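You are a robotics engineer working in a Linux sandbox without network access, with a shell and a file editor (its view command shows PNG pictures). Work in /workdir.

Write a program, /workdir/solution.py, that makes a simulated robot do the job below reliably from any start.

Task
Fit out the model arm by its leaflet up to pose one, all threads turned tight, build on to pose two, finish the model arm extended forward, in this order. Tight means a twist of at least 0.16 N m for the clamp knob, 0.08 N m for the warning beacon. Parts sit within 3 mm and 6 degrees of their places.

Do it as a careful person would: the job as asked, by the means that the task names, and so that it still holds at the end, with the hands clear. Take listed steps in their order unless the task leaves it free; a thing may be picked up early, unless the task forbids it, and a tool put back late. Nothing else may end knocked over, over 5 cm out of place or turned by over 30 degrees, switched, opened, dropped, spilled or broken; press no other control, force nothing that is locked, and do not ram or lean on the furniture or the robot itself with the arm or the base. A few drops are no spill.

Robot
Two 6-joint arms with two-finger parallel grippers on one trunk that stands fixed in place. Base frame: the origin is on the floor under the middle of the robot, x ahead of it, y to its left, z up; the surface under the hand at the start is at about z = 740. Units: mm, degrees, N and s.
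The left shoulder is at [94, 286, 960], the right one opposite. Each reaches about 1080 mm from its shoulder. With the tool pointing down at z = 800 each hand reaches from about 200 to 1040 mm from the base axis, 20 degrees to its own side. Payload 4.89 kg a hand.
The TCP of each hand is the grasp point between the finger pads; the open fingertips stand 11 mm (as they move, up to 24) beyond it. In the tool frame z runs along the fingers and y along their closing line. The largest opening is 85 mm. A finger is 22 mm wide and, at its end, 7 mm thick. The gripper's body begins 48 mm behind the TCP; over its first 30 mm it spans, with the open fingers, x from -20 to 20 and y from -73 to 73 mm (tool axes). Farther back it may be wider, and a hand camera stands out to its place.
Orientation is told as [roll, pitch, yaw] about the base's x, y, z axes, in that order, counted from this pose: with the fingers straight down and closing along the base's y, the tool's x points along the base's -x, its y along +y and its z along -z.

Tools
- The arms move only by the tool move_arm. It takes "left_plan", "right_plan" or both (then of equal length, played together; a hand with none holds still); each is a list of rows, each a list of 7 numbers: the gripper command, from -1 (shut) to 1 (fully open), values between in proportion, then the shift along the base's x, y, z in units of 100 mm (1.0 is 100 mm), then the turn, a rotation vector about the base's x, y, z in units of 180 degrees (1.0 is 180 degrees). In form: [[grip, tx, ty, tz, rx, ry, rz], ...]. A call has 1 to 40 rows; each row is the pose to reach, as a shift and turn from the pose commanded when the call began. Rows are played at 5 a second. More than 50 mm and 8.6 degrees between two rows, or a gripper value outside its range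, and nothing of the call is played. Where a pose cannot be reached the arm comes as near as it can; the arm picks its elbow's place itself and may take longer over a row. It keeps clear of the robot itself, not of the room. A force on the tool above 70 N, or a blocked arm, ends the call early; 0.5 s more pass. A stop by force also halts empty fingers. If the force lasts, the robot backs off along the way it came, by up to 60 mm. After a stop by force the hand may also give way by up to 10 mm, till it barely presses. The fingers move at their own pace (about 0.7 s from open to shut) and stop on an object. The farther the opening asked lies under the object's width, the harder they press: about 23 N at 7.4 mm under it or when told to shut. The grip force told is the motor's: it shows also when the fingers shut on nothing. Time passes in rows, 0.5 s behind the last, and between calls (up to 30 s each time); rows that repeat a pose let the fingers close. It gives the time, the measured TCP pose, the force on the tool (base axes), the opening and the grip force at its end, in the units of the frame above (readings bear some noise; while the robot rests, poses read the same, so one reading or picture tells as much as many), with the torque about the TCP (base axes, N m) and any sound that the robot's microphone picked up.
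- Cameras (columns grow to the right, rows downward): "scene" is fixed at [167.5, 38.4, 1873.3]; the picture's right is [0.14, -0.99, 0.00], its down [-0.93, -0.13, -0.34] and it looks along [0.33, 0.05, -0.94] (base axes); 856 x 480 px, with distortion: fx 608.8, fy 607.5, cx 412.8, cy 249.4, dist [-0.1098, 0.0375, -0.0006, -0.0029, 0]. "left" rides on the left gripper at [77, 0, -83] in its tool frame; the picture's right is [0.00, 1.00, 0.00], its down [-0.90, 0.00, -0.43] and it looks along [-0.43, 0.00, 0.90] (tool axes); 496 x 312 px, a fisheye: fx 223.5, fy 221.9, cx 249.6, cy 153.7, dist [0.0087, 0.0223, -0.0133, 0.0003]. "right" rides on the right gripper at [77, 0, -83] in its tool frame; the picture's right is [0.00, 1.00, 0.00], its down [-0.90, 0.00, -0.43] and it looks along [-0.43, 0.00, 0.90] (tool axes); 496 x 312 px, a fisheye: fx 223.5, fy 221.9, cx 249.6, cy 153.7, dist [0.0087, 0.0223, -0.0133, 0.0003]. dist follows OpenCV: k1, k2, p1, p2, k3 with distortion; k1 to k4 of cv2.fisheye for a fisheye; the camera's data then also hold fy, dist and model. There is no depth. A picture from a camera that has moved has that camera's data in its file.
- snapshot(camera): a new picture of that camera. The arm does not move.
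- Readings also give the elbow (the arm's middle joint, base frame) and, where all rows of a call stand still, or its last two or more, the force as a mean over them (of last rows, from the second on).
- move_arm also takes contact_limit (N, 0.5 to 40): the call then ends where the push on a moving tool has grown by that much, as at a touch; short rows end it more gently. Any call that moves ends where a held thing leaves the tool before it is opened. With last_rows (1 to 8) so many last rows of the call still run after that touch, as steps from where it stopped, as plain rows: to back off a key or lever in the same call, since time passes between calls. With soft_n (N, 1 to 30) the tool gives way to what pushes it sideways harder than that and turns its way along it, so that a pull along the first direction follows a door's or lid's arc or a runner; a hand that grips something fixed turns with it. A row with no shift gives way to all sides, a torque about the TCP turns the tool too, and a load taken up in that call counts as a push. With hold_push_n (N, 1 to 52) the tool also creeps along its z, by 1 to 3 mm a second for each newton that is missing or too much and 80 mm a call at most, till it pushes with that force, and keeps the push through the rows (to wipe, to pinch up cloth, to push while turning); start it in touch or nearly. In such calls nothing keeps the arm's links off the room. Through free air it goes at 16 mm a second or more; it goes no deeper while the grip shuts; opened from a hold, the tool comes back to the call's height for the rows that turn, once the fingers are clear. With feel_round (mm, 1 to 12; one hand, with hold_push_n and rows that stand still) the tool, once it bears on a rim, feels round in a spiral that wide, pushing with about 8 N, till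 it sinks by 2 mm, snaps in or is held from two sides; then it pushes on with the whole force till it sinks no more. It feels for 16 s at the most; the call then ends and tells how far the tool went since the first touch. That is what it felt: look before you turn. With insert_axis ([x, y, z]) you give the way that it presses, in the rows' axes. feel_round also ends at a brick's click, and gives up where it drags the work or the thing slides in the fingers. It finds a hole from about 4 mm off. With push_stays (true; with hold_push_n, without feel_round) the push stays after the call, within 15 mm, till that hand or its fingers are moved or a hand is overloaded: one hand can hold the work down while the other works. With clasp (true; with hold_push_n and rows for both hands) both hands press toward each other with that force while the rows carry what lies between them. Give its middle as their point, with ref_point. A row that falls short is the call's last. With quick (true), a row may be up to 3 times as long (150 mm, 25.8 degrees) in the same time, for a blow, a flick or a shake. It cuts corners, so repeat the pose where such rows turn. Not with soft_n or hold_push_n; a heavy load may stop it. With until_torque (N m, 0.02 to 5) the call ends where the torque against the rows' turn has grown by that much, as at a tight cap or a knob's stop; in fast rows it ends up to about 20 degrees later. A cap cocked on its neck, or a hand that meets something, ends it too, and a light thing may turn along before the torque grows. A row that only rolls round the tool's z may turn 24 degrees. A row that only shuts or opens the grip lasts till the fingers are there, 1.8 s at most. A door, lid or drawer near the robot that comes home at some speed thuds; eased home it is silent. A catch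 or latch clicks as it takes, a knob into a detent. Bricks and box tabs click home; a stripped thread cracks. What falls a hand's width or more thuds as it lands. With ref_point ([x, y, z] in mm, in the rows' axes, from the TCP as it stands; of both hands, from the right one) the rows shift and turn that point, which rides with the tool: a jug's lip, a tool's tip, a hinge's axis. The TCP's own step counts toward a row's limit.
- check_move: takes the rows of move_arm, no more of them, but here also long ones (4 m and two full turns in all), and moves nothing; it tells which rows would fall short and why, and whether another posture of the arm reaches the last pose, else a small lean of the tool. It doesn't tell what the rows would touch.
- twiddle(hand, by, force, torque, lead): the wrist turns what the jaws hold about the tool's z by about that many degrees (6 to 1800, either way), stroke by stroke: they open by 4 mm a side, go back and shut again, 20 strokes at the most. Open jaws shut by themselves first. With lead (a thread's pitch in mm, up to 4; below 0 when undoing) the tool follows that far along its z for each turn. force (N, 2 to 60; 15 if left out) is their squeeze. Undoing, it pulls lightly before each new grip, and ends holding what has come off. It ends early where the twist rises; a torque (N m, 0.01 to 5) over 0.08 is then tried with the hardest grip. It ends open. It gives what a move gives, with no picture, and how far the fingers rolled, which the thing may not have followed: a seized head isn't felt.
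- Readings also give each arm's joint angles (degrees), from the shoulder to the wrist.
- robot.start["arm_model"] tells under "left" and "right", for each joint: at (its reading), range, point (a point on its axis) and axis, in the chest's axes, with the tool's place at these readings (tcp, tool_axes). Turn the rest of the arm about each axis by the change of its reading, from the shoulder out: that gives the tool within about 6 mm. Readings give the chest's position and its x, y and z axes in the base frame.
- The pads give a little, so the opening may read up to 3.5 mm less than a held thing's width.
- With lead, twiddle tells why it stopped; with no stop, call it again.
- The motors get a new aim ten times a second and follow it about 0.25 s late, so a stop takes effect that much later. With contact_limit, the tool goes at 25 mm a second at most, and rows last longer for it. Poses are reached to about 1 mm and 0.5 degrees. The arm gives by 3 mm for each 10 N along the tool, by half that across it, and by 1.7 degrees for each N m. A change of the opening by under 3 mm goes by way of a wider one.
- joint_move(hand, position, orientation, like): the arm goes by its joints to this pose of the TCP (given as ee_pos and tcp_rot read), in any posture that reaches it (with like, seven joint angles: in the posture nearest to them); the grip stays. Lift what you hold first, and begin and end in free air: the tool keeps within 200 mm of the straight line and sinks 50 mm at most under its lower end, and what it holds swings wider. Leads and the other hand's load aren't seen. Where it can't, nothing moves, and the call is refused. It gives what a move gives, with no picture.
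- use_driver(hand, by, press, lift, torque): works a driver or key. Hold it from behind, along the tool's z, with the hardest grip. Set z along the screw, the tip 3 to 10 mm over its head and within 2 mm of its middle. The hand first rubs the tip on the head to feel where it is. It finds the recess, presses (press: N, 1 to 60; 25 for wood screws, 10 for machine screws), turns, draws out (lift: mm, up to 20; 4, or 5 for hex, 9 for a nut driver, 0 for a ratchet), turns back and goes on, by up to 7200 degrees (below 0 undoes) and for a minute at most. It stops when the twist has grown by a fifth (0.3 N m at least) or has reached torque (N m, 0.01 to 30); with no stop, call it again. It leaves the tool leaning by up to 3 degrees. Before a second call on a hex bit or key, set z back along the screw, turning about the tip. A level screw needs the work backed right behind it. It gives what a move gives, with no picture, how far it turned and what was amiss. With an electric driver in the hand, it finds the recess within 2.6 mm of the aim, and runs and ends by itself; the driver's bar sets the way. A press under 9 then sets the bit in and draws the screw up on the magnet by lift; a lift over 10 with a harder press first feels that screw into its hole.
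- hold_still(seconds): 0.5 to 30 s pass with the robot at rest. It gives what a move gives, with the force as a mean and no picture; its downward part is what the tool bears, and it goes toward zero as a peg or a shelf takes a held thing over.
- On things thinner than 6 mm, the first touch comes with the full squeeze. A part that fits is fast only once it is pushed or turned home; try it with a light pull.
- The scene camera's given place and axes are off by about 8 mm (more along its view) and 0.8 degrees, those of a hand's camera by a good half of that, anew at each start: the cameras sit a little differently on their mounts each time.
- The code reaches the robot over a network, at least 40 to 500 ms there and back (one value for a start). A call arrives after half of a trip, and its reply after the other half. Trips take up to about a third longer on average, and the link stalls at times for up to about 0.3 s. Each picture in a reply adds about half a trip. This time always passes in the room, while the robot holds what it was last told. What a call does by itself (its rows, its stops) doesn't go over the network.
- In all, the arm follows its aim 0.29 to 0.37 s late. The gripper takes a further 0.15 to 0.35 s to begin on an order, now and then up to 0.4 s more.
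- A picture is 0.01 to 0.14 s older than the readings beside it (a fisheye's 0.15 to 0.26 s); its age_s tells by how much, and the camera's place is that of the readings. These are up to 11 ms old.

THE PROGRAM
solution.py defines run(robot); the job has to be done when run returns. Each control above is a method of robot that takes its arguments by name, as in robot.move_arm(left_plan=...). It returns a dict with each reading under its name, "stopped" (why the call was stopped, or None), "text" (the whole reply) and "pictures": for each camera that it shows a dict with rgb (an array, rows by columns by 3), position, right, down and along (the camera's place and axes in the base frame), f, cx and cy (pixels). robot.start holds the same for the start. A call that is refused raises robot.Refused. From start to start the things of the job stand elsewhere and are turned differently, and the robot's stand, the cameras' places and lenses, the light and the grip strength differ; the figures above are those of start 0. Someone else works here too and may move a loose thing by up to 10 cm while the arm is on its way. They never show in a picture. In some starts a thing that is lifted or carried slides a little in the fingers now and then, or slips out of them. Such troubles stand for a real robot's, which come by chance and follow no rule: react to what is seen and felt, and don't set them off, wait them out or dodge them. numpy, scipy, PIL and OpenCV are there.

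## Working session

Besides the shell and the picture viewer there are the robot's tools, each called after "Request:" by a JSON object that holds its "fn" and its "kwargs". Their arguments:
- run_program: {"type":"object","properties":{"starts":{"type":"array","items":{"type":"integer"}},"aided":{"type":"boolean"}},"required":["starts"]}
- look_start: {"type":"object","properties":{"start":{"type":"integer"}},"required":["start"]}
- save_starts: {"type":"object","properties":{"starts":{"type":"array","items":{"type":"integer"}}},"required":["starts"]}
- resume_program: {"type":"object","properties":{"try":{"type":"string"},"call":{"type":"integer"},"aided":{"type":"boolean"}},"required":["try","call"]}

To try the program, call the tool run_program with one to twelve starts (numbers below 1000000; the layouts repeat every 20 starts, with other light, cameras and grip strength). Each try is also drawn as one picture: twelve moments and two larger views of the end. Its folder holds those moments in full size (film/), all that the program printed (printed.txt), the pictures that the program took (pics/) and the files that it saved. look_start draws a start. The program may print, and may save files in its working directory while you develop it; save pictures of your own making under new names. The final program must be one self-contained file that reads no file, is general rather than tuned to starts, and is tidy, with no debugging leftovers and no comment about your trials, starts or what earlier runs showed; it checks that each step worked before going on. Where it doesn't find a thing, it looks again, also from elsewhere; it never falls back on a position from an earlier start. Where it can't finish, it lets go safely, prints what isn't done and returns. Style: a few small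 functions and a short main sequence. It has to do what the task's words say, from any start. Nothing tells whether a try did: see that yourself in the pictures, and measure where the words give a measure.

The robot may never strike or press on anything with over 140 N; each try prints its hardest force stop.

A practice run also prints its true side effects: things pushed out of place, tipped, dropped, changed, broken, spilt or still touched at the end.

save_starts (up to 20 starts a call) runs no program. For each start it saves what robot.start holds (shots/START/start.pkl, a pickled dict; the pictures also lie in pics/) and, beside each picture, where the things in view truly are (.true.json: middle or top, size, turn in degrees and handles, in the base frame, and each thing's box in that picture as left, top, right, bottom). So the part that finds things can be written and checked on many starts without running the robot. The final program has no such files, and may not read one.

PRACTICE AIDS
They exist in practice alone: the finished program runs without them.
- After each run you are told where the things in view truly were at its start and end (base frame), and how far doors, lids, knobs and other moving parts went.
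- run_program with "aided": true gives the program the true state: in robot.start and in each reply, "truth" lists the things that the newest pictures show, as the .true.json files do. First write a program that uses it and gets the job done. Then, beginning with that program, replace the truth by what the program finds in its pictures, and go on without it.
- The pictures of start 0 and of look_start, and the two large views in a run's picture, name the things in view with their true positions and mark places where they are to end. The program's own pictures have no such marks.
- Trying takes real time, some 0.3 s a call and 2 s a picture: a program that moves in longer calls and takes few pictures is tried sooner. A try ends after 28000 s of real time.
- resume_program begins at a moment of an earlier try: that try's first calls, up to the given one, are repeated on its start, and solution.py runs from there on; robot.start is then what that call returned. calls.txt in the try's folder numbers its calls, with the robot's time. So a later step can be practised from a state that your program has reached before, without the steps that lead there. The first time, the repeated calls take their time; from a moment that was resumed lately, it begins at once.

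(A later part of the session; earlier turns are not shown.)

```bash
cd /workdir; ls; wc -l src/*.py; cat src/g_job.py
```

```text
ba.py
basepar.pkl
basepar2.pkl
build.sh
dev.py
devlog.py
devtrace.py
exp.py
final.py
fit0.py
fitbase.py
fitparts.py
geo0.py
last.sh
lib0.py
lib1.py
main.py
mk.sh
mont.py
off0.pkl
pics
runs
shots
solution.py
src
src_016
start0
t.py
t2.py
t3.py
v
  151 src/a_geometry.py
  198 src/b_kit.py
  101 src/c_arm.py
  111 src/d_seeing.py
  136 src/d_spot.py
  222 src/d_tfit.py
  153 src/e_hand.py
  124 src/f_plan.py
  299 src/g_job.py
 1495 total
# ---------------------------------------------------------------- the bench

class Bench:
    """The two hands and what they know. One hand works while the other waits aside."""

    def __init__(self, robot):
        self.world = World(table=740.0)
        self.hands = [Hand(robot, side, self.world) for side in ("left", "right")]
        self.hand = self.hands[0]

    def use(self, hand):
        if hand is not self.hand:
            self.hand.park()
            self.hand = hand
        return hand

    def overview(self, lines=(700, 500)):
        """Views of the whole table from high up."""
        views = []
        for hand in sorted(self.hands, key=lambda hand: hand is not self.hand):
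            self.use(hand).open(WIDEST)
            for x, y in ((lines[1], 350), (lines[0], 350), (lines[0], 110), (lines[1], 110)):
                hand.travel(tool_pose((x, y * hand.arm.sign + 25, self.world.table + HIGH)))
                views.append(hand.look())
        return views

    def survey(self):
        """Find the model and what stands round it, and learn how the cameras sit on the hands."""
        world = self.world
        for hand in self.hands:
            hand.go([shifted(hand.pose, (0, 0, world.table + HIGH - hand.pose[2, 3]))])
        self.hands[1].park()
        views = self.overview()
        base = spot_base(world, views)
        if base is None:
            views += self.overview(lines=(800, 400))
            base = spot_base(world, views)
        if base is None:
            raise Trouble("the model arm is nowhere to be seen")
        world.base = base
        calibrate(world, views, (6, 4, 3, 2))
        map_clutter(world, views)
        spot_parts(world, views)
        for hand in reversed(self.hands):
            side = hand.arm.sign
            for height, aside, pitch, yaw in ((190, 0, -60, 0), (50, 0, -40, 0), (10, 90, -30, -60), (10, 90, 10, -30)):
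                target = carry(world.base, [(0, 25 + aside * side, height)])[0]
                views.append(self.use(hand).look_at(target, pitch, yaw * side, distance=190))
        if calibrate(world, views, (4, 3, 2, 1.5, 1.5)) < 0.5:
            raise Trouble("the model arm does not look as it should")

    def find_again(self, part):
        """Look over the table anew for all loose parts, from other places too if this one doesn't show."""
        views = []
        for lines in ((700, 500), (790, 400)):
            views += self.overview(lines)
            spot_parts(self.world, views)
            if part.pose is not None:
                return
            part.dropped = True
        raise Trouble(f"the {part.name} is nowhere to be seen")

    def inspect(self, target):
        """Views of a place on the model from above and from the front; they also give its joint angles."""
        views = [self.hand.look_at(target, -10), self.hand.look_at(target, -50)]
        measure_joints(self.world, views)
        return views

    def standoff(self, part):
        """How far the part stands off its seat; None if it isn't there."""
        return measure_seated(self.world, part, self.inspect(self.world.seat(part)[:3, 3]))


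# ---------------------------------------------------------------- taking a part and letting it go

def size_up(bench, part):
    """Measure the part from above with the hand that is to take it; gives that view."""
    if part.pose is None:
        bench.find_again(part)
    hand = bench.use(choose_move(bench.hands, part)[0])
    view = hand.look_at(carry(part.pose, [part.centre])[0], 10, distance=165)
    search_loose(bench.world, part, view)
    if not measure_loose(bench.world, part, [view]):
        part.pose = None
        raise Trouble(f"the {part.name} is not where it was")
    return view


def take(hand, part, grip, view):
    """Come down on the part, see that it is still there, grip it and lift it."""
    tool, width = part.pose @ np.linalg.inv(grip), part.width(grip[1, :3])
    hand.open(width + SPARE)
    hand.travel(backed(tool, APPROACH))
    there = not hand.follow([tool], contact_limit=6) and measure_loose(hand.world, part, [view, hand.look()])
    if there:
        tool = part.pose @ np.linalg.inv(grip)
        hand.follow([tool])
        hand.open(0)
        there = abs(hand.gap - width) < 3.5
    if not there:
        hand.open(width + SPARE)
        hand.follow([backed(hand.pose, APPROACH)])
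        part.pose = None
        raise Trouble(f"the {part.name} was not between the fingers")
    hand.held, hand.grip = part, shifted(grip, (np.linalg.inv(hand.pose) @ tool)[:3, 3] * (1, 0, 1))
    hand.go([backed(tool, APPROACH)])


def check_held(hand):
    """Make sure that the part is still in the fingers, and follow it if it slid."""
    view = hand.look()
    if not hand.holding:
        raise Trouble(f"the {hand.held.name} slipped out of the fingers")
    hand.grip = measure_held(hand.held, hand.grip, view)


def leave(hand, way_out):
    """Open the fingers and draw them off the part."""
    part, hand.held = hand.held, None
    hand.open(part.width(hand.grip[1, :3]) + LOOSE)
    hand.follow([shifted(hand.pose, way_out * APPROACH)])


def lay_down(hand, pose):
    """Put the held part on the table."""
    part = hand.held
    hand.travel(shifted(pose @ np.linalg.inv(hand.grip), UP * APPROACH))
    check_held(hand)
    tool = pose @ np.linalg.inv(hand.grip)
    hand.follow([shifted(tool, UP * 4)], contact_limit=4) or hand.follow([shifted(tool, -UP)], step=1, contact_limit=3)
    part.pose = pose
    leave(hand, UP)


def free_hand(hand):
    """After trouble, put back what the hand still holds, or note that it fell."""
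    part = hand.held
    if part and hand.holding:
        lay_down(hand, part.pose)
    elif part:
        hand.held, part.pose, part.dropped = None, None, True


# ---------------------------------------------------------------- putting a part on

def sight_seat(hand, tool):
    """Measure the held part's seat, with the hand turned as it will be there, so that errors cancel."""
    world, part = hand.world, hand.held
    seat, bodies, views = world.seat(part), world.bodies(but=part), []
    marks = carry(seat, np.c_[circle(14, 8), np.full(8, part.depth + 1)])
    for side in (-1, 1):
        offsets = grid((-30, 0, -55, 30), (30 * side, 55 * side, 0), (10, -20, -50))
        poses = shifted(tool, APPROACH * seat[:3, 2]) @ shifted(np.eye(4), offsets)
        covered = [hidden([*bodies, (pose, gripper_solids(hand.gap)), (pose @ hand.grip, part.solids)],
                          (pose @ CAMERA_MOUNT)[:3, 3], marks).sum() for pose in poses]
        room, slack = hand.room(poses, hand.gap, bodies)
        costs = 20 * np.array(covered) + distance_between(poses, tool) - 0.8 * abs(offsets[:, 1]).clip(0, 35)
        if hand.reach_any([poses[k] for k in costs.argsort() if room[k].min() > 12 and slack[k] > 0][:4]):
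            views.append(hand.look())
            views[-1].load = [(views[-1].tool @ hand.grip, part.solids)]
    return measure_seat(world, part, views)


def standing_off(hand, seat):
    return (hand.pose @ hand.grip - seat)[:3, 3] @ seat[:3, 2]


def engage(hand, seat):
    """Set the held part on its peg or into its socket, feeling round it with touches too light to move a joint."""
    part = hand.held

    def tool(height, aside=(0, 0)):
        return seat @ frame((*aside, height)) @ np.linalg.inv(hand.grip)

    hand.travel(tool(APPROACH))
    hand.go([tool(part.depth + 14)])
    check_held(hand)
    hand.go([tool(part.depth + 6), tool(part.depth + 2.5)], step=4, contact_limit=4)
    for aside in [(0, 0), (0, 0), *circle(1.2, 6), *circle(2.3, 10)]:
        stopped = hand.follow([tool(part.depth + 1.5, aside), tool(part.depth - 3.5, aside)], step=0.6, contact_limit=3.5)
        if not hand.holding:
            raise Trouble(f"the {part.name} slipped out of the fingers")
        if standing_off(hand, seat) < part.depth - 2.2:
            return
        hand.follow([shifted(hand.pose, 2.5 * seat[:3, 2])])
    hand.follow([tool(APPROACH)])
    raise Trouble(f"the {part.name} does not go on")


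def press_home(hand, seat):
    """Push the part on, harder each time, till it clicks."""
    for force in (8, 13, 22):
        if any("snap" in sound for sound in hand.sounds):
            return
        hand.follow([shifted(hand.commanded, -seat[:3, 2] * (standing_off(hand, seat) + force / 4))], step=1, contact_limit=force)


def tighten(hand, seat, grip):
    """Run the part down its thread in a grip so light that it slips at the end, then twist it tight."""
    part, width = hand.held, hand.gap
    run = part.depth - LEAD_IN
    hand.follow([shifted(hand.commanded, -UP * (standing_off(hand, seat) - run + 1))], step=0.6, contact_limit=3)
    hand.open(width + LOOSE)
    angles = np.linspace(0, STROKE, 6)
    for height in np.arange(run, 0, -PITCH * STROKE / 360):
        start = shifted(seat @ np.linalg.inv(grip), UP * height)
        if hand.play(np.array([start @ spin(angle) for angle in (0, *angles, *angles[::-1])]),
                     [hand.opening] + [width - 2] * 6 + [hand.opening] * 6):
            hand.open(hand.opening)
            hand.go(hand.arm.sweep(hand.pose, start))
    for _ in range(int(run / PITCH * 360 / STROKE) + 5):
        stopped = hand.call("twiddle", hand=hand.side, by=STROKE, force=25, torque=part.torque, lead=PITCH)
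        if stopped:
            return "twist" in stopped
        hand.go(hand.arm.sweep(hand.pose, start))
    return False


def fit_part(bench, part):
    """Bring the part onto its seat; one that lies badly is first laid down better."""
    view = size_up(bench, part)
    hand, grip, goal, direct = choose_move(bench.hands, part)
    take(bench.use(hand), part, grip, view)
    if not direct:
        return lay_down(hand, goal)
    seat = sight_seat(hand, bench.world.seat(part) @ goal @ np.linalg.inv(hand.grip)) @ goal
    hand.sounds.clear()
    engage(hand, seat)
    if part.torque:
        tighten(hand, seat, grip)
    else:
        press_home(hand, seat)
    leave(hand, seat[:3, 2])
    part.fitted = True
    proud = bench.standoff(part)
    if proud is None:
        part.fitted, part.pose, part.dropped = False, None, True
    if proud is None or proud > 1.5:
        raise Trouble(f"the {part.name} is not home")


def turn_joint(bench, joint, angle):
    """Take the link beyond the joint and swing it to the angle."""
    world, link = bench.world, HOLDS[joint][0]
    choice = choose_hold(bench.hands, joint, angle)
    if choice is None:
        raise Trouble(f"no grip turns the {joint}")
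    hand, hold, width = bench.use(choice[0]), *choice[1:]
    tool = world.links()[link] @ hold
    hand.open(width + SPARE)
    hand.travel(backed(tool, APPROACH))
    if not hand.follow([tool], contact_limit=8):
        hand.open(0)
        stages = np.linspace(world.angles[joint], angle + np.copysign(1.5, angle - world.angles[joint]), 30)
        hand.follow([world.links(**{joint: stage})[link] @ hold for stage in stages], step=8, turn=3)
        world.angles[joint] += turn_between(tool, hand.pose) @ world.links()[joint][:3, :3] @ JOINTS[joint][1]
        hand.open(width + SPARE)
    hand.follow([backed(hand.pose, APPROACH)])
    bench.inspect(world.links()[link][:3, 3])


# ---------------------------------------------------------------- the job

STEPS = ["rear clamp knob", "front clamp knob", "red motor", "stop button", "warning beacon", ("waist", 0),
         "yellow motor", "white encoder", ("shoulder", 60), "green motor", "orange encoder",  # pose one
         ("elbow", 60), "blue motor",  # pose two
         ("wrist", -30), "force sensor", "model hand"]  # extended forward


def undone(world, steps):
    """What these steps ask for and isn't so: joints to turn, then parts to fit."""
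    pose = {**START_POSE, **dict(step for step in steps if step not in world.parts)}
    return ([(joint, angle) for joint, angle in pose.items() if abs(world.angles[joint] - angle) > 6]
            + [step for step in steps if step in world.parts and not world.parts[step].fitted])


def work_through(bench, steps):
    """Do and redo the steps till they all hold."""
    for _ in range(8):
        left = undone(bench.world, steps)
        if not left:
            return
        try:
            free_hand(bench.hand)
            if left[0] in bench.world.parts:
                fit_part(bench, bench.world.parts[left[0]])
            else:
                turn_joint(bench, *left[0])
        except Trouble as trouble:
            print(f"{trouble}; trying again")
    raise Trouble("it does not work out")


def run(robot):
    bench = Bench(robot)
    bench.survey()
    for count in range(len(STEPS)):
        work_through(bench, STEPS[:count + 1])
    bench.hand.park()
```

```bash
cd /workdir; cat src/a_geometry.py src/b_kit.py src/c_arm.py
```

```text
"""Fit out the model arm by its leaflet and its pose card. Units: mm, degrees, N."""
import copy
import functools
import itertools

import cv2
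import numpy as np
from scipy.optimize import linear_sum_assignment
from scipy.spatial.transform import Rotation, Slerp


class Trouble(Exception):
    """A step did not work out."""


# ---------------------------------------------------------------- geometry

def frame(at=(0, 0, 0), turn=(0, 0, 0)):
    """A rigid transform from a position and a rotation vector."""
    pose = np.eye(4)
    pose[:3, :3] = cv2.Rodrigues(np.radians(np.array(turn, float)))[0]
    pose[:3, 3] = at
    return pose


def spin(angle):
    return frame(turn=(0, 0, angle))


def carry(pose, points):
    """Points of a frame (or of a stack of frames), told in the outer frame."""
    return np.asarray(points, float) @ np.swapaxes(pose[..., :3, :3], -1, -2) + pose[..., None, :3, 3]


def shifted(poses, offsets):
    """The poses, moved by the offsets without turning."""
    offsets = np.asarray(offsets, float)
    moves = np.zeros(offsets.shape[:-1] + (4, 4))
    moves[..., :3, 3] = offsets
    return poses + moves


def backed(poses, distance):
    """Tool poses, drawn back along the fingers."""
    return poses @ frame((0, 0, -distance))


def unit(vectors):
    return vectors / (np.linalg.norm(vectors, axis=-1, keepdims=True) + 1e-12)


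def turn_between(start, end):
    return Rotation.from_matrix(end[..., :3, :3] @ np.swapaxes(start[..., :3, :3], -1, -2)).as_rotvec(degrees=True)


def angle_between(start, end):
    return np.linalg.norm(turn_between(start, end), axis=-1)


def distance_between(start, end):
    return np.linalg.norm((end - start)[..., :3, 3], axis=-1)


def grid(*axes):
    """Every combination of the values along the axes."""
    return np.array(list(itertools.product(*axes)), float)


def tool_pose(at, roll=0.0, pitch=0.0, yaw=0.0):
    pose = frame(at)
    pose[:3, :3] = Rotation.from_euler("xyz", [roll, pitch, yaw], degrees=True).as_matrix() * [-1, 1, -1]
    return pose


def circle(radius, corners=32):
    angles = np.arange(corners) * 2 * np.pi / corners
    return radius * np.c_[np.cos(angles), np.sin(angles)]


def oblong(length, width, chamfer=0.0):
    a, b = length / 2, width / 2
    half = [(a, chamfer - b), (a, b - chamfer), (a - chamfer, b), (chamfer - a, b)] if chamfer else [(a, -b), (a, b)]
    return np.r_[half, np.negative(half)]


def link_shape(near_radius, far_radius, length):
    arc = circle(1)[:17]
    return np.r_[far_radius * arc + (0, length), -near_radius * arc]


class Prism:
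    """A convex solid: a polygon drawn from z = low to z = high, scaled by taper on the way."""

    def __init__(self, polygon, low, high, colour=None, pose=np.eye(4), taper=1.0):
        n = len(polygon)
        this = np.arange(n)
        after = (this + 1) % n
        self.colour = colour
        self.skin = min(0.15, (high - low) / 4)
        self.corners = carry(pose, np.r_[np.c_[polygon, np.full(n, low)], np.c_[polygon * taper, np.full(n, high)]])
        foot = self.corners[this]
        sides = unit(np.cross(self.corners[after] - foot, self.corners[this + n] - foot))
        self.normals = np.r_[sides, [-pose[:3, 2], pose[:3, 2]]]
        self.offsets = (self.normals * self.corners[np.r_[this, 0, n]]).sum(1)
        self.edges = np.r_[np.c_[this, after], np.c_[this, after] + n, np.c_[after, after + n]]
        self.faces = np.r_[np.c_[this, np.full(n, n)], np.c_[this, np.full(n, n + 1)], np.c_[this, after]]
        self.sharp = self.normals[self.faces].prod(1).sum(1) < 0.5
        self.middle = self.corners.mean(0)
        self.radius = np.linalg.norm(self.corners - self.middle, axis=1).max()

    def distance(self, points):
        """At most the true distance of each point; below zero inside."""
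        return (points @ self.normals.T - self.offsets).max(-1)

    def entry(self, eye, points):
        """What share of the way from the eye to each point lies before this solid; infinite where it is missed."""
        rate = (points - eye) @ self.normals.T
        meet = (self.offsets - self.skin - self.normals @ eye) / np.where(rate == 0, 1e-9, rate)
        enter = np.where(rate < 0, meet, -np.inf).max(1)
        leave = np.where(rate >= 0, meet, np.inf).min(1)
        return np.where((enter < leave) & (leave > 0), enter, np.inf)

    def outline(self, eye, spacing):
        """Points along the edges that show to the eye, and the edges' directions."""
        facing = (self.normals @ eye > self.offsets)[self.faces]
        shown = (facing[:, 0] != facing[:, 1]) | (facing.all(1) & self.sharp)
        starts, ends = self.corners[self.edges[shown].T]
        marks = np.r_[0, np.cumsum(np.linalg.norm(ends - starts, axis=1))]
        along = np.arange(spacing / 2, marks[-1], spacing)
        edge = np.searchsorted(marks, along) - 1
        directions = unit(ends - starts)[edge]
        return starts[edge] + directions * (along - marks[edge])[:, None], directions


def entries(bodies, eye, points):
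    """Prism.entry for each solid of the bodies, which are pairs of a pose and its solids; row 0 is for no solid."""
    shares = np.full((1 + sum(len(solids) for _, solids in bodies), len(points)), np.inf)
    rows = iter(shares[1:])
    for pose, solids in bodies:
        local = carry(np.linalg.inv(pose), np.r_[[eye], points])
        rays = unit(local[1:] - local[0])
        for solid, row in zip(solids, rows):
            towards = solid.middle - local[0]
            near = towards @ towards - (rays @ towards) ** 2 < solid.radius ** 2
            if near.any():
                row[near] = solid.entry(local[0], local[1:][near])
    return shares


def hidden(bodies, eye, points):
    return entries(bodies, eye, points).min(0) < 1
# ---------------------------------------------------------------- the kit

ACROSS = np.array([[0, 0, 1, 0], [1, 0, 0, 0], [0, 1, 0, 0], [0, 0, 0, 1.0]])  # z along a hinge, y along its link
FRONT = (0, -90, 0)  # turns z out of a link's front face


def motor(width, chamfer, colour, length=34, shaft=0, peg=0):
    shape = oblong(width, width, chamfer)
    solids = [Prism(shape, 0, 7, "light"), Prism(shape, 7, length - 8.5, "black"),
              Prism(shape, length - 8.5, length, colour)]
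    solids += [Prism(oblong(shaft, shaft), -10, 0, "steel")] if shaft else []
    return solids + ([Prism(circle(peg), length, length + 8, "steel")] if peg else [])


def model_hand():
    solids = [Prism(oblong(41.5, 25.5), 0, 23, "black")]
    for side in (-1, 1):
        solids += [Prism(oblong(12, 16), 23, 28, "steel", frame((13 * side, 0, 0))),
                   Prism(oblong(6, 11.5), 28, 46, "steel", frame((11 * side, 0, 0)))]
    return solids


def socket(face, height, ring, width):
    pose = frame((0, 0, height)) @ ACROSS
    return [Prism(shape, face - 0.05, face, "steel", pose) for shape in (circle(ring), oblong(width, width))]


# Each link's solids. The base's origin is on the table under the waist; forward is its -y.
LINKS = {
    "base": [Prism(oblong(130, 270), 0, 7.6, "grey", frame((0, 25, 0))),
             Prism(circle(32), 8, 46, "black"),
             Prism(oblong(38, 88), 8, 27.5, "black", frame((0, 44, 0))),
             Prism(oblong(10, 10), 28, 38, "steel", frame((0, 66, 0))),
             Prism(circle(12), 8, 20, "black", frame((25, 128, 0))),
             Prism(circle(4.2), 20, 29.5, "steel", frame((25, 128, 0))),
             Prism(circle(16), 8, 20, "yellow", frame((43, -72, 0))),
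             Prism(circle(4.6), 20, 28, "black", frame((43, -72, 0))),
             Prism(circle(4), 8, 20, None, frame((-46, 138, 0))),
             Prism(circle(4), 8, 20, None, frame((-46, -88, 0)))],
    "waist": [Prism(circle(36), 46, 58, "beige"),
              Prism(circle(26), -34, -17, "beige", frame((0, 0, 90)) @ ACROSS),
              Prism(oblong(10, 40), 58, 90, None, frame((-22, 0, 0)))] + socket(-34, 90, 15, 12),
    "shoulder": [Prism(link_shape(24.7, 21.9, 90), -15, 5, "beige", ACROSS)] + socket(-15, 90, 12.8, 10),
    "elbow": [Prism(link_shape(20.5, 17, 85), 6.2, 23.6, "beige", ACROSS)] + socket(6.2, 85, 9.7, 8),
    "wrist": [Prism(circle(18), 22, 30, "steel", frame((15, 0, 0))),
              Prism(circle(5.5), 30, 37.7, "steel", frame((15, 0, 0))),
              Prism(link_shape(14, 12, 14), 25, 33, None, ACROSS)],
}
# Each joint's place on the link before it, and its axis.
JOINTS = {"waist": ((0, 0, 0), (0, 0, 1)), "shoulder": ((0, 0, 90), (1, 0, 0)),
          "elbow": ((0, 0, 90), (1, 0, 0)), "wrist": ((0, 0, 85), (1, 0, 0))}
TRUNK = [Prism(oblong(340, 1000), 0, 1000)]
CELL = 4.0  # of the map of the table
START_POSE = {"waist": -30.0, "shoulder": 0.0, "elbow": 0.0, "wrist": 0.0}


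class Part:
    """A loose part. Its origin is the middle of the face that it sits on; it goes home along -z."""

    def __init__(self, name, solids, colour, middle, folds, link, seat, depth, torque=None, tilts=(0, 90, 180)):
        self.name, self.solids, self.colour = name, solids, colour
        self.middle = middle  # the height at which it is gripped
        self.folds = folds  # how many turns about z look alike; 0 if all do
        self.link, self.seat = link, seat
        self.depth = depth  # how far it slides or screws till it is home
        self.torque = torque  # the twist that makes a threaded part tight
        self.corners = np.concatenate([solid.corners for solid in solids])
        self.centre = (self.corners.min(0) + self.corners.max(0)) / 2
        self.round = len(solids[0].corners) > 16
        # The ways that it can lie on a table, the usual one first.
        turns = [frame(turn=(0, tilt, 0)) for tilt in tilts] + [frame(turn=(90, 0, 0))] * (folds == 2)
        self.rests = [self.resting(turn, 0.0) for turn in turns]
        self.pose, self.fitted, self.dropped = None, False, False

    def width(self, direction=(0, 1, 0)):
        return np.ptp(self.corners @ np.transpose(direction), axis=0)

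    def alike(self):
        """The turns about z that leave the part's shape as it is."""
        return np.array([spin(angle) for angle in range(0, 360, 360 // self.folds if self.folds else 15)])

    def foot(self, pose):
        return carry(pose, self.corners)[:, 2].min()

    def resting(self, pose, floor):
        """The pose, lowered or raised till the part lies on the floor."""
        return frame((0, 0, floor - self.foot(pose))) @ pose


def make_parts():
    knob = [Prism(circle(14), 0, 20, "black")]
    stop = [Prism(circle(13), 0, 12, "red"), Prism(circle(16.8), 12, 19, "red"),
            Prism(circle(16.8), 19, 24, "red", taper=0.65)]
    beacon = [Prism(circle(14.2), 0, 14.5, "black"), Prism(circle(13.5), 14.5, 34, "orange"),
              Prism(circle(13.5), 34, 41, "orange", taper=0.6)]
    sensor = [Prism(circle(17.9), 0, 16, "purple"), Prism(oblong(10, 10), 16, 24, "steel")]
    lying = (90, 180, 0)
    parts = [
        Part("rear clamp knob", knob, "black", 14, 0, "base", frame((-46, 138, 8)), 12, torque=0.22),
        Part("front clamp knob", knob, "black", 14, 0, "base", frame((-46, -88, 8)), 12, torque=0.22),
        Part("red motor", motor(35, 4, "red", 36), "red", 18, 4, "base", frame((0, 66, 28)), 10),
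        Part("stop button", stop, "red", 15, 0, "base", frame((43, -72, 20)), 8, tilts=(0, 75, 180)),
        Part("warning beacon", beacon, "orange", 21, 0, "base", frame((25, 128, 20)), 8.5, torque=0.13),
        Part("yellow motor", motor(35, 4, "yellow", shaft=10.2, peg=5), "yellow", 24, 4,
             "waist", frame((-34, 0, 90), FRONT), 10, tilts=lying),
        Part("white encoder", [Prism(circle(16), 0, 14.5, "light")], "light", 8, 0,
             "waist", frame((-68, 0, 90), FRONT), 8),
        Part("green motor", motor(28, 3.2, "green", shaft=8.2, peg=5), "green", 24, 4,
             "shoulder", frame((-15, 0, 90), FRONT), 10, tilts=lying),
        Part("orange encoder", [Prism(circle(13), 0, 14.5, "orange")], "orange", 8, 0,
             "shoulder", frame((-49, 0, 90), FRONT), 8),
        Part("blue motor", motor(20, 2.5, "blue", shaft=6.3), "blue", 27, 4,
             "elbow", frame((6, 0, 85), FRONT), 10, tilts=lying),
        Part("force sensor", sensor, "purple", 8, 4, "wrist", frame((15, 0, 30)), 8, tilts=(0, 90, 150, 180)),
        Part("model hand", model_hand(), "black", 12, 2, "wrist", frame((15, 0, 46)), 8),
    ]
    return {part.name: part for part in parts}


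class World:
    """What is known of the bench: the model, its parts and whatever else stands there."""

    def __init__(self, table):
        self.base = frame((0, 0, table))
        self.angles = dict(START_POSE)
        self.parts = make_parts()
        self.apart = np.full((1, 1), 1000.0)  # for each cell of the table, how far it is from any clutter

    @property
    def table(self):
        return self.base[2, 3]

    def links(self, base=None, **angles):
        """Each link's pose, optionally for another place of the base or other joint angles."""
        pose = self.base if base is None else base
        poses = {"base": pose}
        for name, (at, axis) in JOINTS.items():
            poses[name] = pose = pose @ frame(at, np.multiply(axis, angles.get(name, self.angles[name])))
        return poses

    def seat(self, part):
        return self.links()[part.link] @ part.seat

    def model(self, base=None, beyond="base", **angles):
        """The model from a link outward, with what is fitted to it, as bodies."""
        links = self.links(base, **angles)
        names = list(LINKS)[list(LINKS).index(beyond):]
        parts = [part for part in self.parts.values() if part.fitted and part.link in names]
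        return [(links[name], LINKS[name]) for name in names] + [(links[p.link] @ p.seat, p.solids) for p in parts]

    def loose(self):
        return [part for part in self.parts.values() if not part.fitted]

    def bodies(self, but=None, **angles):
        loose = [(part.pose, part.solids) for part in self.loose() if part.pose is not None and part is not but]
        return self.model(**angles) + loose + [(np.eye(4), TRUNK)]

    def free_spot(self, part):
        """A roomy place on the table in front of the model."""
        spots = carry(self.base, [(x, y, 0) for x in range(-280, -130, 20) for y in range(-200, 201, 20)])
        others = [other.pose[:3, 3] for other in self.loose() if other is not part and other.pose is not None]
        apart = np.linalg.norm(spots[:, None] - [*others, self.base[:3, 3]], axis=2).min(1)
        return spots[np.argmax(np.minimum(apart, 130) - 0.1 * np.linalg.norm(spots - spots.mean(0), axis=1))]

    def floor(self, point):
        """The height of what a thing at this place lies on: the table or the base's plate."""
        local = carry(np.linalg.inv(self.base), [point]) * (1, 1, 0) + (0, 0, 4)
        return self.table + 8.0 * (LINKS["base"][0].distance(local)[0] < 0)

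    def from_clutter(self, points):
        cells = np.rint((points[..., :2] + (0, 900)) / CELL).astype(int).clip(0, np.subtract(self.apart.shape, 1))
        return self.apart[cells[..., 0], cells[..., 1]]

    def is_free(self, point):
        """Whether a loose part may lie there: on the bench round the model, not in clutter or in the model itself."""
        local = carry(np.linalg.inv(self.base), [point])
        return (point[0] > 200 and np.linalg.norm(local) < 640 and self.from_clutter(point) > 0
                and min(solid.distance(local * (1, 1, 0) + (0, 0, 14))[0] for solid in LINKS["base"]) > 5)

    def room(self, balls, bodies):
        """How much room each ball has, up to 30 mm. Clutter is taken to rise steeply, like a leaning card."""
        centres, radii = balls[..., :3].reshape(-1, 3), balls[..., 3].ravel()
        heights = centres[:, 2] - self.table
        over_clutter = np.maximum(0.9 * self.from_clutter(centres) + 0.42 * heights, heights - 290)
        left = np.minimum(np.minimum(heights, over_clutter) - radii, 30.0)
        for pose, solids in bodies:
            middles = carry(pose, [solid.middle for solid in solids])
            reach = max(np.linalg.norm(middle - middles[0]) + solid.radius for middle, solid in zip(middles, solids))
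            near = np.flatnonzero(np.linalg.norm(centres - middles[0], axis=1) - radii < reach + left)
            local = carry(np.linalg.inv(pose), centres[near])
            for solid in solids:
                beyond = np.linalg.norm(local - solid.middle, axis=1) - solid.radius - radii[near]
                close = beyond < left[near]
                gaps = np.maximum(solid.distance(local[close]) - radii[near[close]], beyond[close])
                left[near[close]] = np.minimum(left[near[close]], gaps)
        return left.reshape(balls.shape[:-1])


# ---------------------------------------------------------------- the robot's arms

UPPER_ARM, FOREARM, WRIST_ASIDE, WRIST_STEP, TOOL_LENGTH = 425.0, 392.0, 134.0, 100.0, 242.0
CAMERA_MOUNT = np.array([[0, -0.9027, -0.4302, 77], [1, 0, 0, 0], [0, -0.4302, 0.9027, -83], [0, 0, 0, 1]])
WIDEST = 85.0


def fingertip(gap):
    """How far the fingertips stand beyond the TCP."""
    return np.sqrt(57.0 ** 2 - (gap / 2 - 5) ** 2) - 32.3


def gripper_balls(gap):
    """The gripper and its camera as balls (x, y, z, radius) in the tool frame, with the room that they need."""
    tip, inner = fingertip(gap), gap / 2
    balls = [(0, 0, -112, 48), (0, 0, -145, 50), (0, 0, -180, 55), (0, 0, -68, 24),
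             (82, 0, -95, 31), (55, 0, -118, 22)]
    for side in (-1, 1):
        balls += [(x, side * (inner + y), tip - z, 1.2) for x in (-11, 0, 11) for y in (0, 7) for z in (0, 8, 16)]
        balls += [(x, side * y, z, radius) for x in (-1, 1) for x, y, z, radius in (
            (5 * x, inner + 8, tip - 25, 8), (4 * x, inner + 14, tip - 38, 11), (10 * x, inner + 9, tip - 45, 10),
            (5 * x, inner + 24, tip - 51, 10), (10 * x, inner / 2 + 10, -48, 11))]
        balls += [(0, side * (inner / 2 + 43), tip / 2 - 63, 15), (0, side * 59, -64 - gap / 4, 15),
                  (0, side * 30, -72, 25)]
    return np.array(balls, float)


def gripper_solids(gap):
    """What of the gripper stands in its own camera's view."""
    tip, inner = fingertip(gap), gap / 2
    solids = [Prism(oblong(44, 170), -100, -50)]
    for side in (-1, 1):
        solids += [Prism(oblong(25, 16), tip - 40, tip + 2, None, frame((0, side * (inner + 7), 0))),
                   Prism(oblong(42, 70 - inner), -55, tip - 32, None, frame((0, side * (37 + inner / 2), 0)))]
    return solids


class Kinematics:
    """One arm's joints and links for given tool poses, with the elbow up."""

    def __init__(self, side, start):
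        model = start["arm_model"][side]
        self.sign = 1.0 if side == "left" else -1.0
        self.shoulder = np.add(start["chest position"], model["point"][0])
        self.limits = np.delete(model["range"], 2, axis=0)

    def axes(self, at, along):
        """The wrist's centre from the shoulder, and the axes: ahead, aside and of the wrist's middle joint."""
        wrist = at - TOOL_LENGTH * along - self.shoulder
        swing = np.arcsin(np.minimum(WRIST_ASIDE / np.hypot(wrist[:, 0], wrist[:, 1]), 1))
        heading = np.arctan2(wrist[:, 1], wrist[:, 0]) + self.sign * swing
        ahead = np.c_[np.cos(heading), np.sin(heading), np.zeros(len(at))]
        aside = np.cross((0, 0, 1), ahead)
        return wrist, ahead, aside, unit(np.cross(along, aside))

    def solve(self, poses):
        """The six joint angles for each pose (not a number out of reach), and the links as balls."""
        across, along = poses[:, :3, 0], poses[:, :3, 2]
        wrist, ahead, aside, middle = self.axes(poses[:, :3, 3], along)
        end = wrist - WRIST_STEP * middle
        out, up = (end * ahead).sum(1), end[:, 2]
        cosine = (out ** 2 + up ** 2 - UPPER_ARM ** 2 - FOREARM ** 2) / (2 * UPPER_ARM * FOREARM)
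        bend = np.arccos(np.where(abs(cosine) < 1, cosine, np.nan))
        lean = np.arctan2(out, up) - np.arctan2(FOREARM * np.sin(bend), UPPER_ARM + FOREARM * np.cos(bend))
        joints = np.degrees(np.c_[
            -self.sign * np.arctan2(ahead[:, 1], ahead[:, 0]), lean, bend,
            lean + bend + np.arctan2(middle[:, 2], (middle * ahead).sum(1)),
            np.arccos(np.clip(-self.sign * (along * aside).sum(1), -1, 1)),
            self.sign * np.arctan2((across * np.cross(along, middle)).sum(1), -(across * middle).sum(1))])
        elbow = UPPER_ARM * (np.sin(lean)[:, None] * ahead + np.cos(lean)[:, None] * (0, 0, 1))
        outward = self.sign * aside
        forearm_end = end + 127 * outward
        centres = [wrist + k * along for k in (-25, 25)] + [end + k * middle for k in (-25, 15, 55)]
        centres += [end + k * outward for k in (45, 90, 150)]
        centres += [forearm_end + k * (elbow - forearm_end) for k in (0, 0.15, 0.3, 0.5)]
        centres = np.nan_to_num(np.stack(centres, 1)) + self.shoulder
        return joints, np.concatenate([centres, np.full(centres.shape[:2] + (1,), 60.0)], 2)

    def slack(self, joints):
        """How many degrees the joints stay within their ranges, and away from a stretched elbow or wrist."""
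        low = np.maximum(self.limits[:, 0], (-180, -180, 14, -180, 22, -180)) + 4
        high = np.minimum(self.limits[:, 1], (180, 180, 160, 270, 158, 180)) - 4
        return np.nan_to_num(np.minimum(joints - low, high - joints).min(1), nan=-100.0)

    def sweep(self, start, end, step=25.0, turn=5.0):
        """Tool poses along a straight line, rolling the way that the last joint can."""
        rolls = self.solve(np.array([start, end]))[0][:, 5] * self.sign
        tilt = np.degrees(np.arccos(np.clip(start[:3, 2] @ end[:3, 2], -1, 1)))
        length = np.linalg.norm(end[:3, 3] - start[:3, 3])
        count = int(max(length / step, (tilt + abs(rolls[1] - rolls[0])) / turn + length / 100)) + 1
        share = np.arange(1, count + 1)[:, None] / count
        at = start[:3, 3] + share * (end[:3, 3] - start[:3, 3])
        along = unit(start[:3, 2] + share * (end[:3, 2] - start[:3, 2]))
        middle = self.axes(at, along)[3]
        roll = np.radians(rolls[0] + share * (rolls[1] - rolls[0]))
        across = np.sin(roll) * np.cross(along, middle) - np.cos(roll) * middle
        poses = np.tile(np.eye(4), (count, 1, 1))
        poses[:, :3] = np.stack([across, np.cross(along, across), along, at], 2)
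        return poses
```

```bash
cd /workdir; cat src/d_seeing.py src/d_spot.py
```

```text
# ---------------------------------------------------------------- pictures

MAT = np.array([0.85, 1.0, 0.9])  # the mat's colour in white light
COLOURS = ("unseen", "mat", "black", "light", "red", "orange", "yellow", "green", "blue", "purple")


class Camera:
    """A hand's fisheye: its lens, and what has been learned of its mount and its colour cast."""

    def __init__(self, picture):
        self.focal = np.array([picture["f"], picture["fy"]])
        self.centre = np.array([picture["cx"], picture["cy"]])
        self.bend = np.r_[picture["dist"][::-1], 1.0]
        rows, columns = picture["rgb"].shape[:2]
        self.pixels = np.dstack(np.meshgrid(np.arange(columns), np.arange(rows)))
        offsets = (self.pixels - self.centre) / self.focal
        angle = bent = np.linalg.norm(offsets, axis=2, keepdims=True)
        for _ in range(8):
            angle = bent / np.polyval(self.bend, angle ** 2)
        self.rays = np.dstack([unit(offsets) * np.sin(angle), np.cos(angle)])
        self.lit = bent[..., 0] < 1.02
        self.lit[[0, 1, -2, -1]] = self.lit[:, [0, 1, -2, -1]] = False
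        self.mount, self.shift = np.zeros(6), np.zeros(3)
        self.white = None

    def project(self, local):
        aside = np.hypot(local[..., :1], local[..., 1:2]) + 1e-9
        angle = np.arctan2(aside, local[..., 2:])
        return local[..., :2] / aside * angle * np.polyval(self.bend, angle ** 2) * self.focal + self.centre

    def pose(self, told, mount=None, shift=None):
        """The true pose for a pose that a picture tells."""
        mount = self.mount if mount is None else mount
        return frame(self.shift if shift is None else shift) @ told @ frame(mount[:3], mount[3:])


class View:
    """One picture of a hand's camera."""

    def __init__(self, picture, camera, gap):
        self.camera, self.gap = camera, gap
        self.rgb = picture["rgb"].astype(np.float32)
        axes = Rotation.from_matrix(np.c_[picture["right"], picture["down"], picture["along"]])
        self.told = frame(picture["position"], axes.as_rotvec(degrees=True))
        self.trial = None
        self.load = []  # what is held and hides the things behind it

    @property
    def pose(self):
        return self.camera.pose(self.told) if self.trial is None else self.trial

    def moved(self, pose):
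        """The same picture, supposed to be taken from that pose."""
        view = copy.copy(self)
        view.trial = pose
        return view

    @property
    def eye(self):
        return self.pose[:3, 3]

    @property
    def tool(self):
        return frame(self.camera.shift) @ self.told @ np.linalg.inv(CAMERA_MOUNT)

    @property
    def gripper(self):
        return [(self.tool, gripper_solids(self.gap)), *self.load]

    def project(self, points, pose=None):
        pose = self.pose if pose is None else pose
        return self.camera.project((points - pose[:3, 3]) @ pose[:3, :3])

    def pick_out(self, image, points):
        """What an image of this view holds where the points show; its border stands for all outside."""
        pixels = np.rint(self.project(points)).astype(int)
        return image[pixels[..., 1].clip(0, image.shape[0] - 1), pixels[..., 0].clip(0, image.shape[1] - 1)]

    def on_level(self, pixels, height):
        """Where the rays of the pixels meet a level plane."""
        pixels = np.rint(pixels).astype(int)
        rays = self.camera.rays[pixels[..., 1], pixels[..., 0]] @ self.pose[:3, :3].T
        return self.eye + rays * ((height - self.eye[2]) / np.minimum(rays[..., 2:], -0.01))

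    def free(self):
        """The pixels that show the room, not the gripper or the lens's rim."""
        rays = self.camera.rays[::2, ::2]
        covered = hidden(self.gripper, self.eye, carry(self.pose, 300 * rays.reshape(-1, 3))).reshape(rays.shape[:2])
        return self.camera.lit & (cv2.resize(covered.astype(np.uint8), self.camera.lit.shape[::-1]) == 0)

    def colours(self):
        """Each pixel's index in COLOURS. A camera's first view, mostly of the mat, sets its white."""
        if self.camera.white is None:
            below = self.camera.rays @ self.pose[2, :3] < -0.8
            self.camera.white = MAT / np.median(self.rgb[self.free & below], axis=0)
        rgb = (cv2.GaussianBlur(self.rgb, (0, 0), 0.6) * self.camera.white).astype(np.float32)
        hue, saturation, value = cv2.split(cv2.cvtColor(rgb, cv2.COLOR_RGB2HSV))
        greenish = rgb @ (-0.5, 1, -0.5) > 0.09 * rgb.mean(2)
        mat = greenish & (hue > 85) & (hue < 190) & (saturation < 0.33) & (value > 0.3)
        if (mat & self.free).mean() > 0.05:
            value = value / np.median(value[mat & self.free])
        strong = (saturation > 0.33) & (value > 0.22)
        tints = 4 + np.digitize((hue + 30) % 360 - 30, (14, 39, 90, 180, 245))
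        return np.select([~self.free, strong, mat, value < 0.63], [0, tints, 1, 2], 3).astype(np.uint8)

    def blobs(self, colour):
        """The middle and the size in pixels of each patch of a colour."""
        stats, middles = cv2.connectedComponentsWithStats((self.colours == COLOURS.index(colour)).astype(np.uint8))[2:]
        return middles[1:], stats[1:, cv2.CC_STAT_AREA]
# ---------------------------------------------------------------- finding things by their colours

def likeness(expected):
    """How well each of COLOURS agrees with what a surface is expected to show."""
    agrees = {"around": {"mat": 1.0, "light": 0.6, "black": 0.3}, "black": {"black": 1.0, "light": 0.2},
              "light": {"light": 1.0, "black": 0.3}, "steel": {"light": 1.0, "black": 0.6},
              "grey": {"light": 1.0}, "beige": {"light": 1.0, "yellow": 0.5}}.get(expected, {expected: 1.0})
    return np.array([agrees.get(colour, 0.0) for colour in COLOURS])


def sketch(bodies, eye, cells):
    """Dots on the bodies as the eye sees them, and in a ring round them, by their expected colour."""
    corners = np.concatenate([carry(pose, solid.corners) for pose, solids in bodies for solid in solids])
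    middle = (corners.min(0) + corners.max(0)) / 2
    radius = np.linalg.norm(corners - middle, axis=1).max()
    across = np.linalg.svd([middle - eye])[2][1:]
    steps = np.linspace(-1, 1, cells) * radius * (1 + 10 / cells)
    dots = middle + np.dstack(np.meshgrid(steps, steps)).reshape(-1, 2) @ across
    shares = entries(bodies, eye, dots)
    colours = np.array([None] + [solid.colour for _, solids in bodies for solid in solids])[shares.argmin(0)]
    hit = np.isfinite(shares.min(0))
    dots[hit] = eye + shares.min(0)[hit, None] * (dots[hit] - eye)
    grids = {colour: (colours == colour).reshape(cells, cells).astype(np.uint8) for colour in set(colours) - {None}}
    depths = {colour: cv2.distanceTransform(grid, cv2.DIST_L2, 3).ravel() for colour, grid in grids.items()}
    sketched = {colour: dots[depth > min(1.5, depth.max() - 0.5)] for colour, depth in depths.items()}
    apart = cv2.distanceTransform((~hit).reshape(cells, cells).astype(np.uint8), cv2.DIST_L2, 3).ravel()
    return {**sketched, "around": dots[(apart > 2.5) & (apart < 4.2)]}


def match(views, bodies, shifts, others=(), cells=30):
    """For each shift of the bodies, how well the views' colours agree with them, from 0 to 1."""
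    agreed, seen, shown = {}, {}, 0.0
    for view in views:
        sketched = sketch(bodies, view.eye, cells)
        for colour, dots in sketched.items():
            open_dots = dots[~hidden(others, view.eye, dots)]
            found = view.pick_out(view.colours, open_dots + shifts[:, None])
            agreed[colour] = agreed.get(colour, 0) + likeness(colour)[found].sum(1)
            seen[colour] = seen.get(colour, 0) + (found > 0).sum(1)
            shown = shown + (found > 0).sum(1) / sum(map(len, sketched.values()))
    weights = np.array([np.sqrt(count + 1) for count in seen.values()])
    means = np.array([agreed[colour] / (count + 1) for colour, count in seen.items()])
    return np.exp((weights * np.log(0.95 * means + 0.05)).sum(0) / weights.sum(0)) * np.minimum(shown / 0.7, 1)


def best_match(views, place, poses, reach, others=(), cells=30):
    """Of the poses, shifted level by up to reach, the one where place(pose) agrees best: its score and it."""
    steps = np.linspace(-reach, reach, 7)
    shifts = grid(steps, steps, [0])
    scores = np.array([match(views, place(pose), shifts, others, cells) for pose in poses])
    which, shift = np.unravel_index(scores.argmax(), scores.shape)
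    return scores.max(), frame(shifts[shift]) @ poses[which]


def patches(views, colour, height, size):
    """Places at a height where a view shows a patch of the colour, about that many mm across."""
    found = []
    for view in views:
        middles, areas = view.blobs(colour)
        points = view.on_level(middles, height)
        distances = np.linalg.norm(points - view.eye, axis=1)
        across = np.sqrt(areas) * distances / view.camera.focal[0]
        keep = (areas > 5) & (across > 0.25 * size) & (across < 2 * size) & (distances < 700)
        found += zip(distances[keep], points[keep])
    places = []
    for _, point in sorted(found, key=lambda pair: pair[0]):
        if all(np.linalg.norm(point - place) > 12 for place in places):
            places.append(point)
    return places


def views_of(views, point, others=(), count=3):
    """The nearest views that show the point."""
    showing = [view for view in views
               if view.pick_out(view.free, point) and not hidden(others, view.eye, point[None])[0]]
    return sorted(showing, key=lambda view: np.linalg.norm(view.eye - point))[:count]


def spot_base(world, views):
    """The base's pose, starting from the yellow collar of the stop button; None if it doesn't show."""
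    collar = next(solid for solid in LINKS["base"] if solid.colour == "yellow").middle
    found = [(0.0, None)]
    for point in patches(views, "yellow", world.table + collar[2], 30):
        poses = [frame(point) @ spin(yaw) @ frame(-collar) for yaw in range(-20, 21, 10)]
        near = views_of(views, poses[2][:3, 3])
        if near and match(near[:1], [(poses[2], LINKS["base"])], np.zeros((1, 3)))[0] > 0.25:
            found.append(best_match(near, world.model, poses, 12, cells=50))
    score, pose = max(found, key=lambda pair: pair[0])
    return pose if score > 0.6 else None


def part_candidates(world, part, views):
    """Each place where the part may lie, as a score and a pose."""
    model = world.model()
    mark = next(solid for solid in part.solids if solid.colour == part.colour).middle
    found = []
    for rank, rest in enumerate(part.rests if part.dropped else part.rests[:1]):
        rest = frame(-carry(rest, [mark])[0] * (1, 1, 0)) @ rest
        yaws = range(0, 360 if rest[2, 2] < 0.9 else 360 // part.folds if part.folds else 1, 15)
        for point in patches(views, part.colour, world.table + carry(rest, [mark])[0, 2], part.width()):
            near = views_of(views, point, model)
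            if near and world.is_free(point):
                poses = [frame((*point[:2], world.floor(point))) @ spin(yaw) @ rest for yaw in yaws]
                score, pose = best_match(near, lambda pose: [(pose, part.solids)], poses, 9, model)
                found.append((score - 0.02 * bool(rank), pose))
    return found


def spot_parts(world, views):
    """Share the places out among the loose parts so that all agree best; a part that doesn't show gets none."""
    parts, places, offers = world.loose(), [], {}
    found = [(score, index, pose) for index, part in enumerate(parts)
             for score, pose in part_candidates(world, part, views) if score > 0.55]
    for score, index, pose in sorted(found, key=lambda entry: -entry[0]):
        centre = carry(pose, [parts[index].centre])[0, :2]
        place = next((k for k, other in enumerate(places) if np.linalg.norm(centre - other) < 22), len(places))
        places += [centre] * (place == len(places))
        offers.setdefault((index, place), (score, pose))
    gains = np.zeros((len(parts), len(places) + len(parts)))
    for pair, (score, _) in offers.items():
        gains[pair] = score - 0.55
    for index, place in zip(*linear_sum_assignment(gains, maximize=True)):
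        parts[index].pose = offers.get((index, place), (0, None))[1]


def map_clutter(world, views):
    """Mark as clutter every wide patch of the table where the views don't show the mat."""
    x, y = np.meshgrid(np.arange(0, 1400, CELL), np.arange(-900, 900, CELL), indexing="ij")
    cells = np.c_[x.ravel(), y.ravel(), np.full(x.size, world.table)]
    shown = np.array([view.pick_out(view.colours, cells) * ~hidden(world.model(), view.eye, cells) for view in views])
    mat = (shown == COLOURS.index("mat")).sum(0) > 0.6 * (shown > 0).sum(0)
    plate = LINKS["base"][0].distance(carry(np.linalg.inv(world.base), cells)) < 25
    covered = (cv2.blur(1.0 * (~mat & ~plate).reshape(x.shape) * (x > 330), (9, 9)) > 0.5).astype(np.uint8)
    covered = cv2.morphologyEx(covered, cv2.MORPH_OPEN, np.ones((19, 19)))
    world.apart = CELL * (cv2.distanceTransform(1 - covered, cv2.DIST_L2, 5)
                          - cv2.distanceTransform(covered, cv2.DIST_L2, 5))
```

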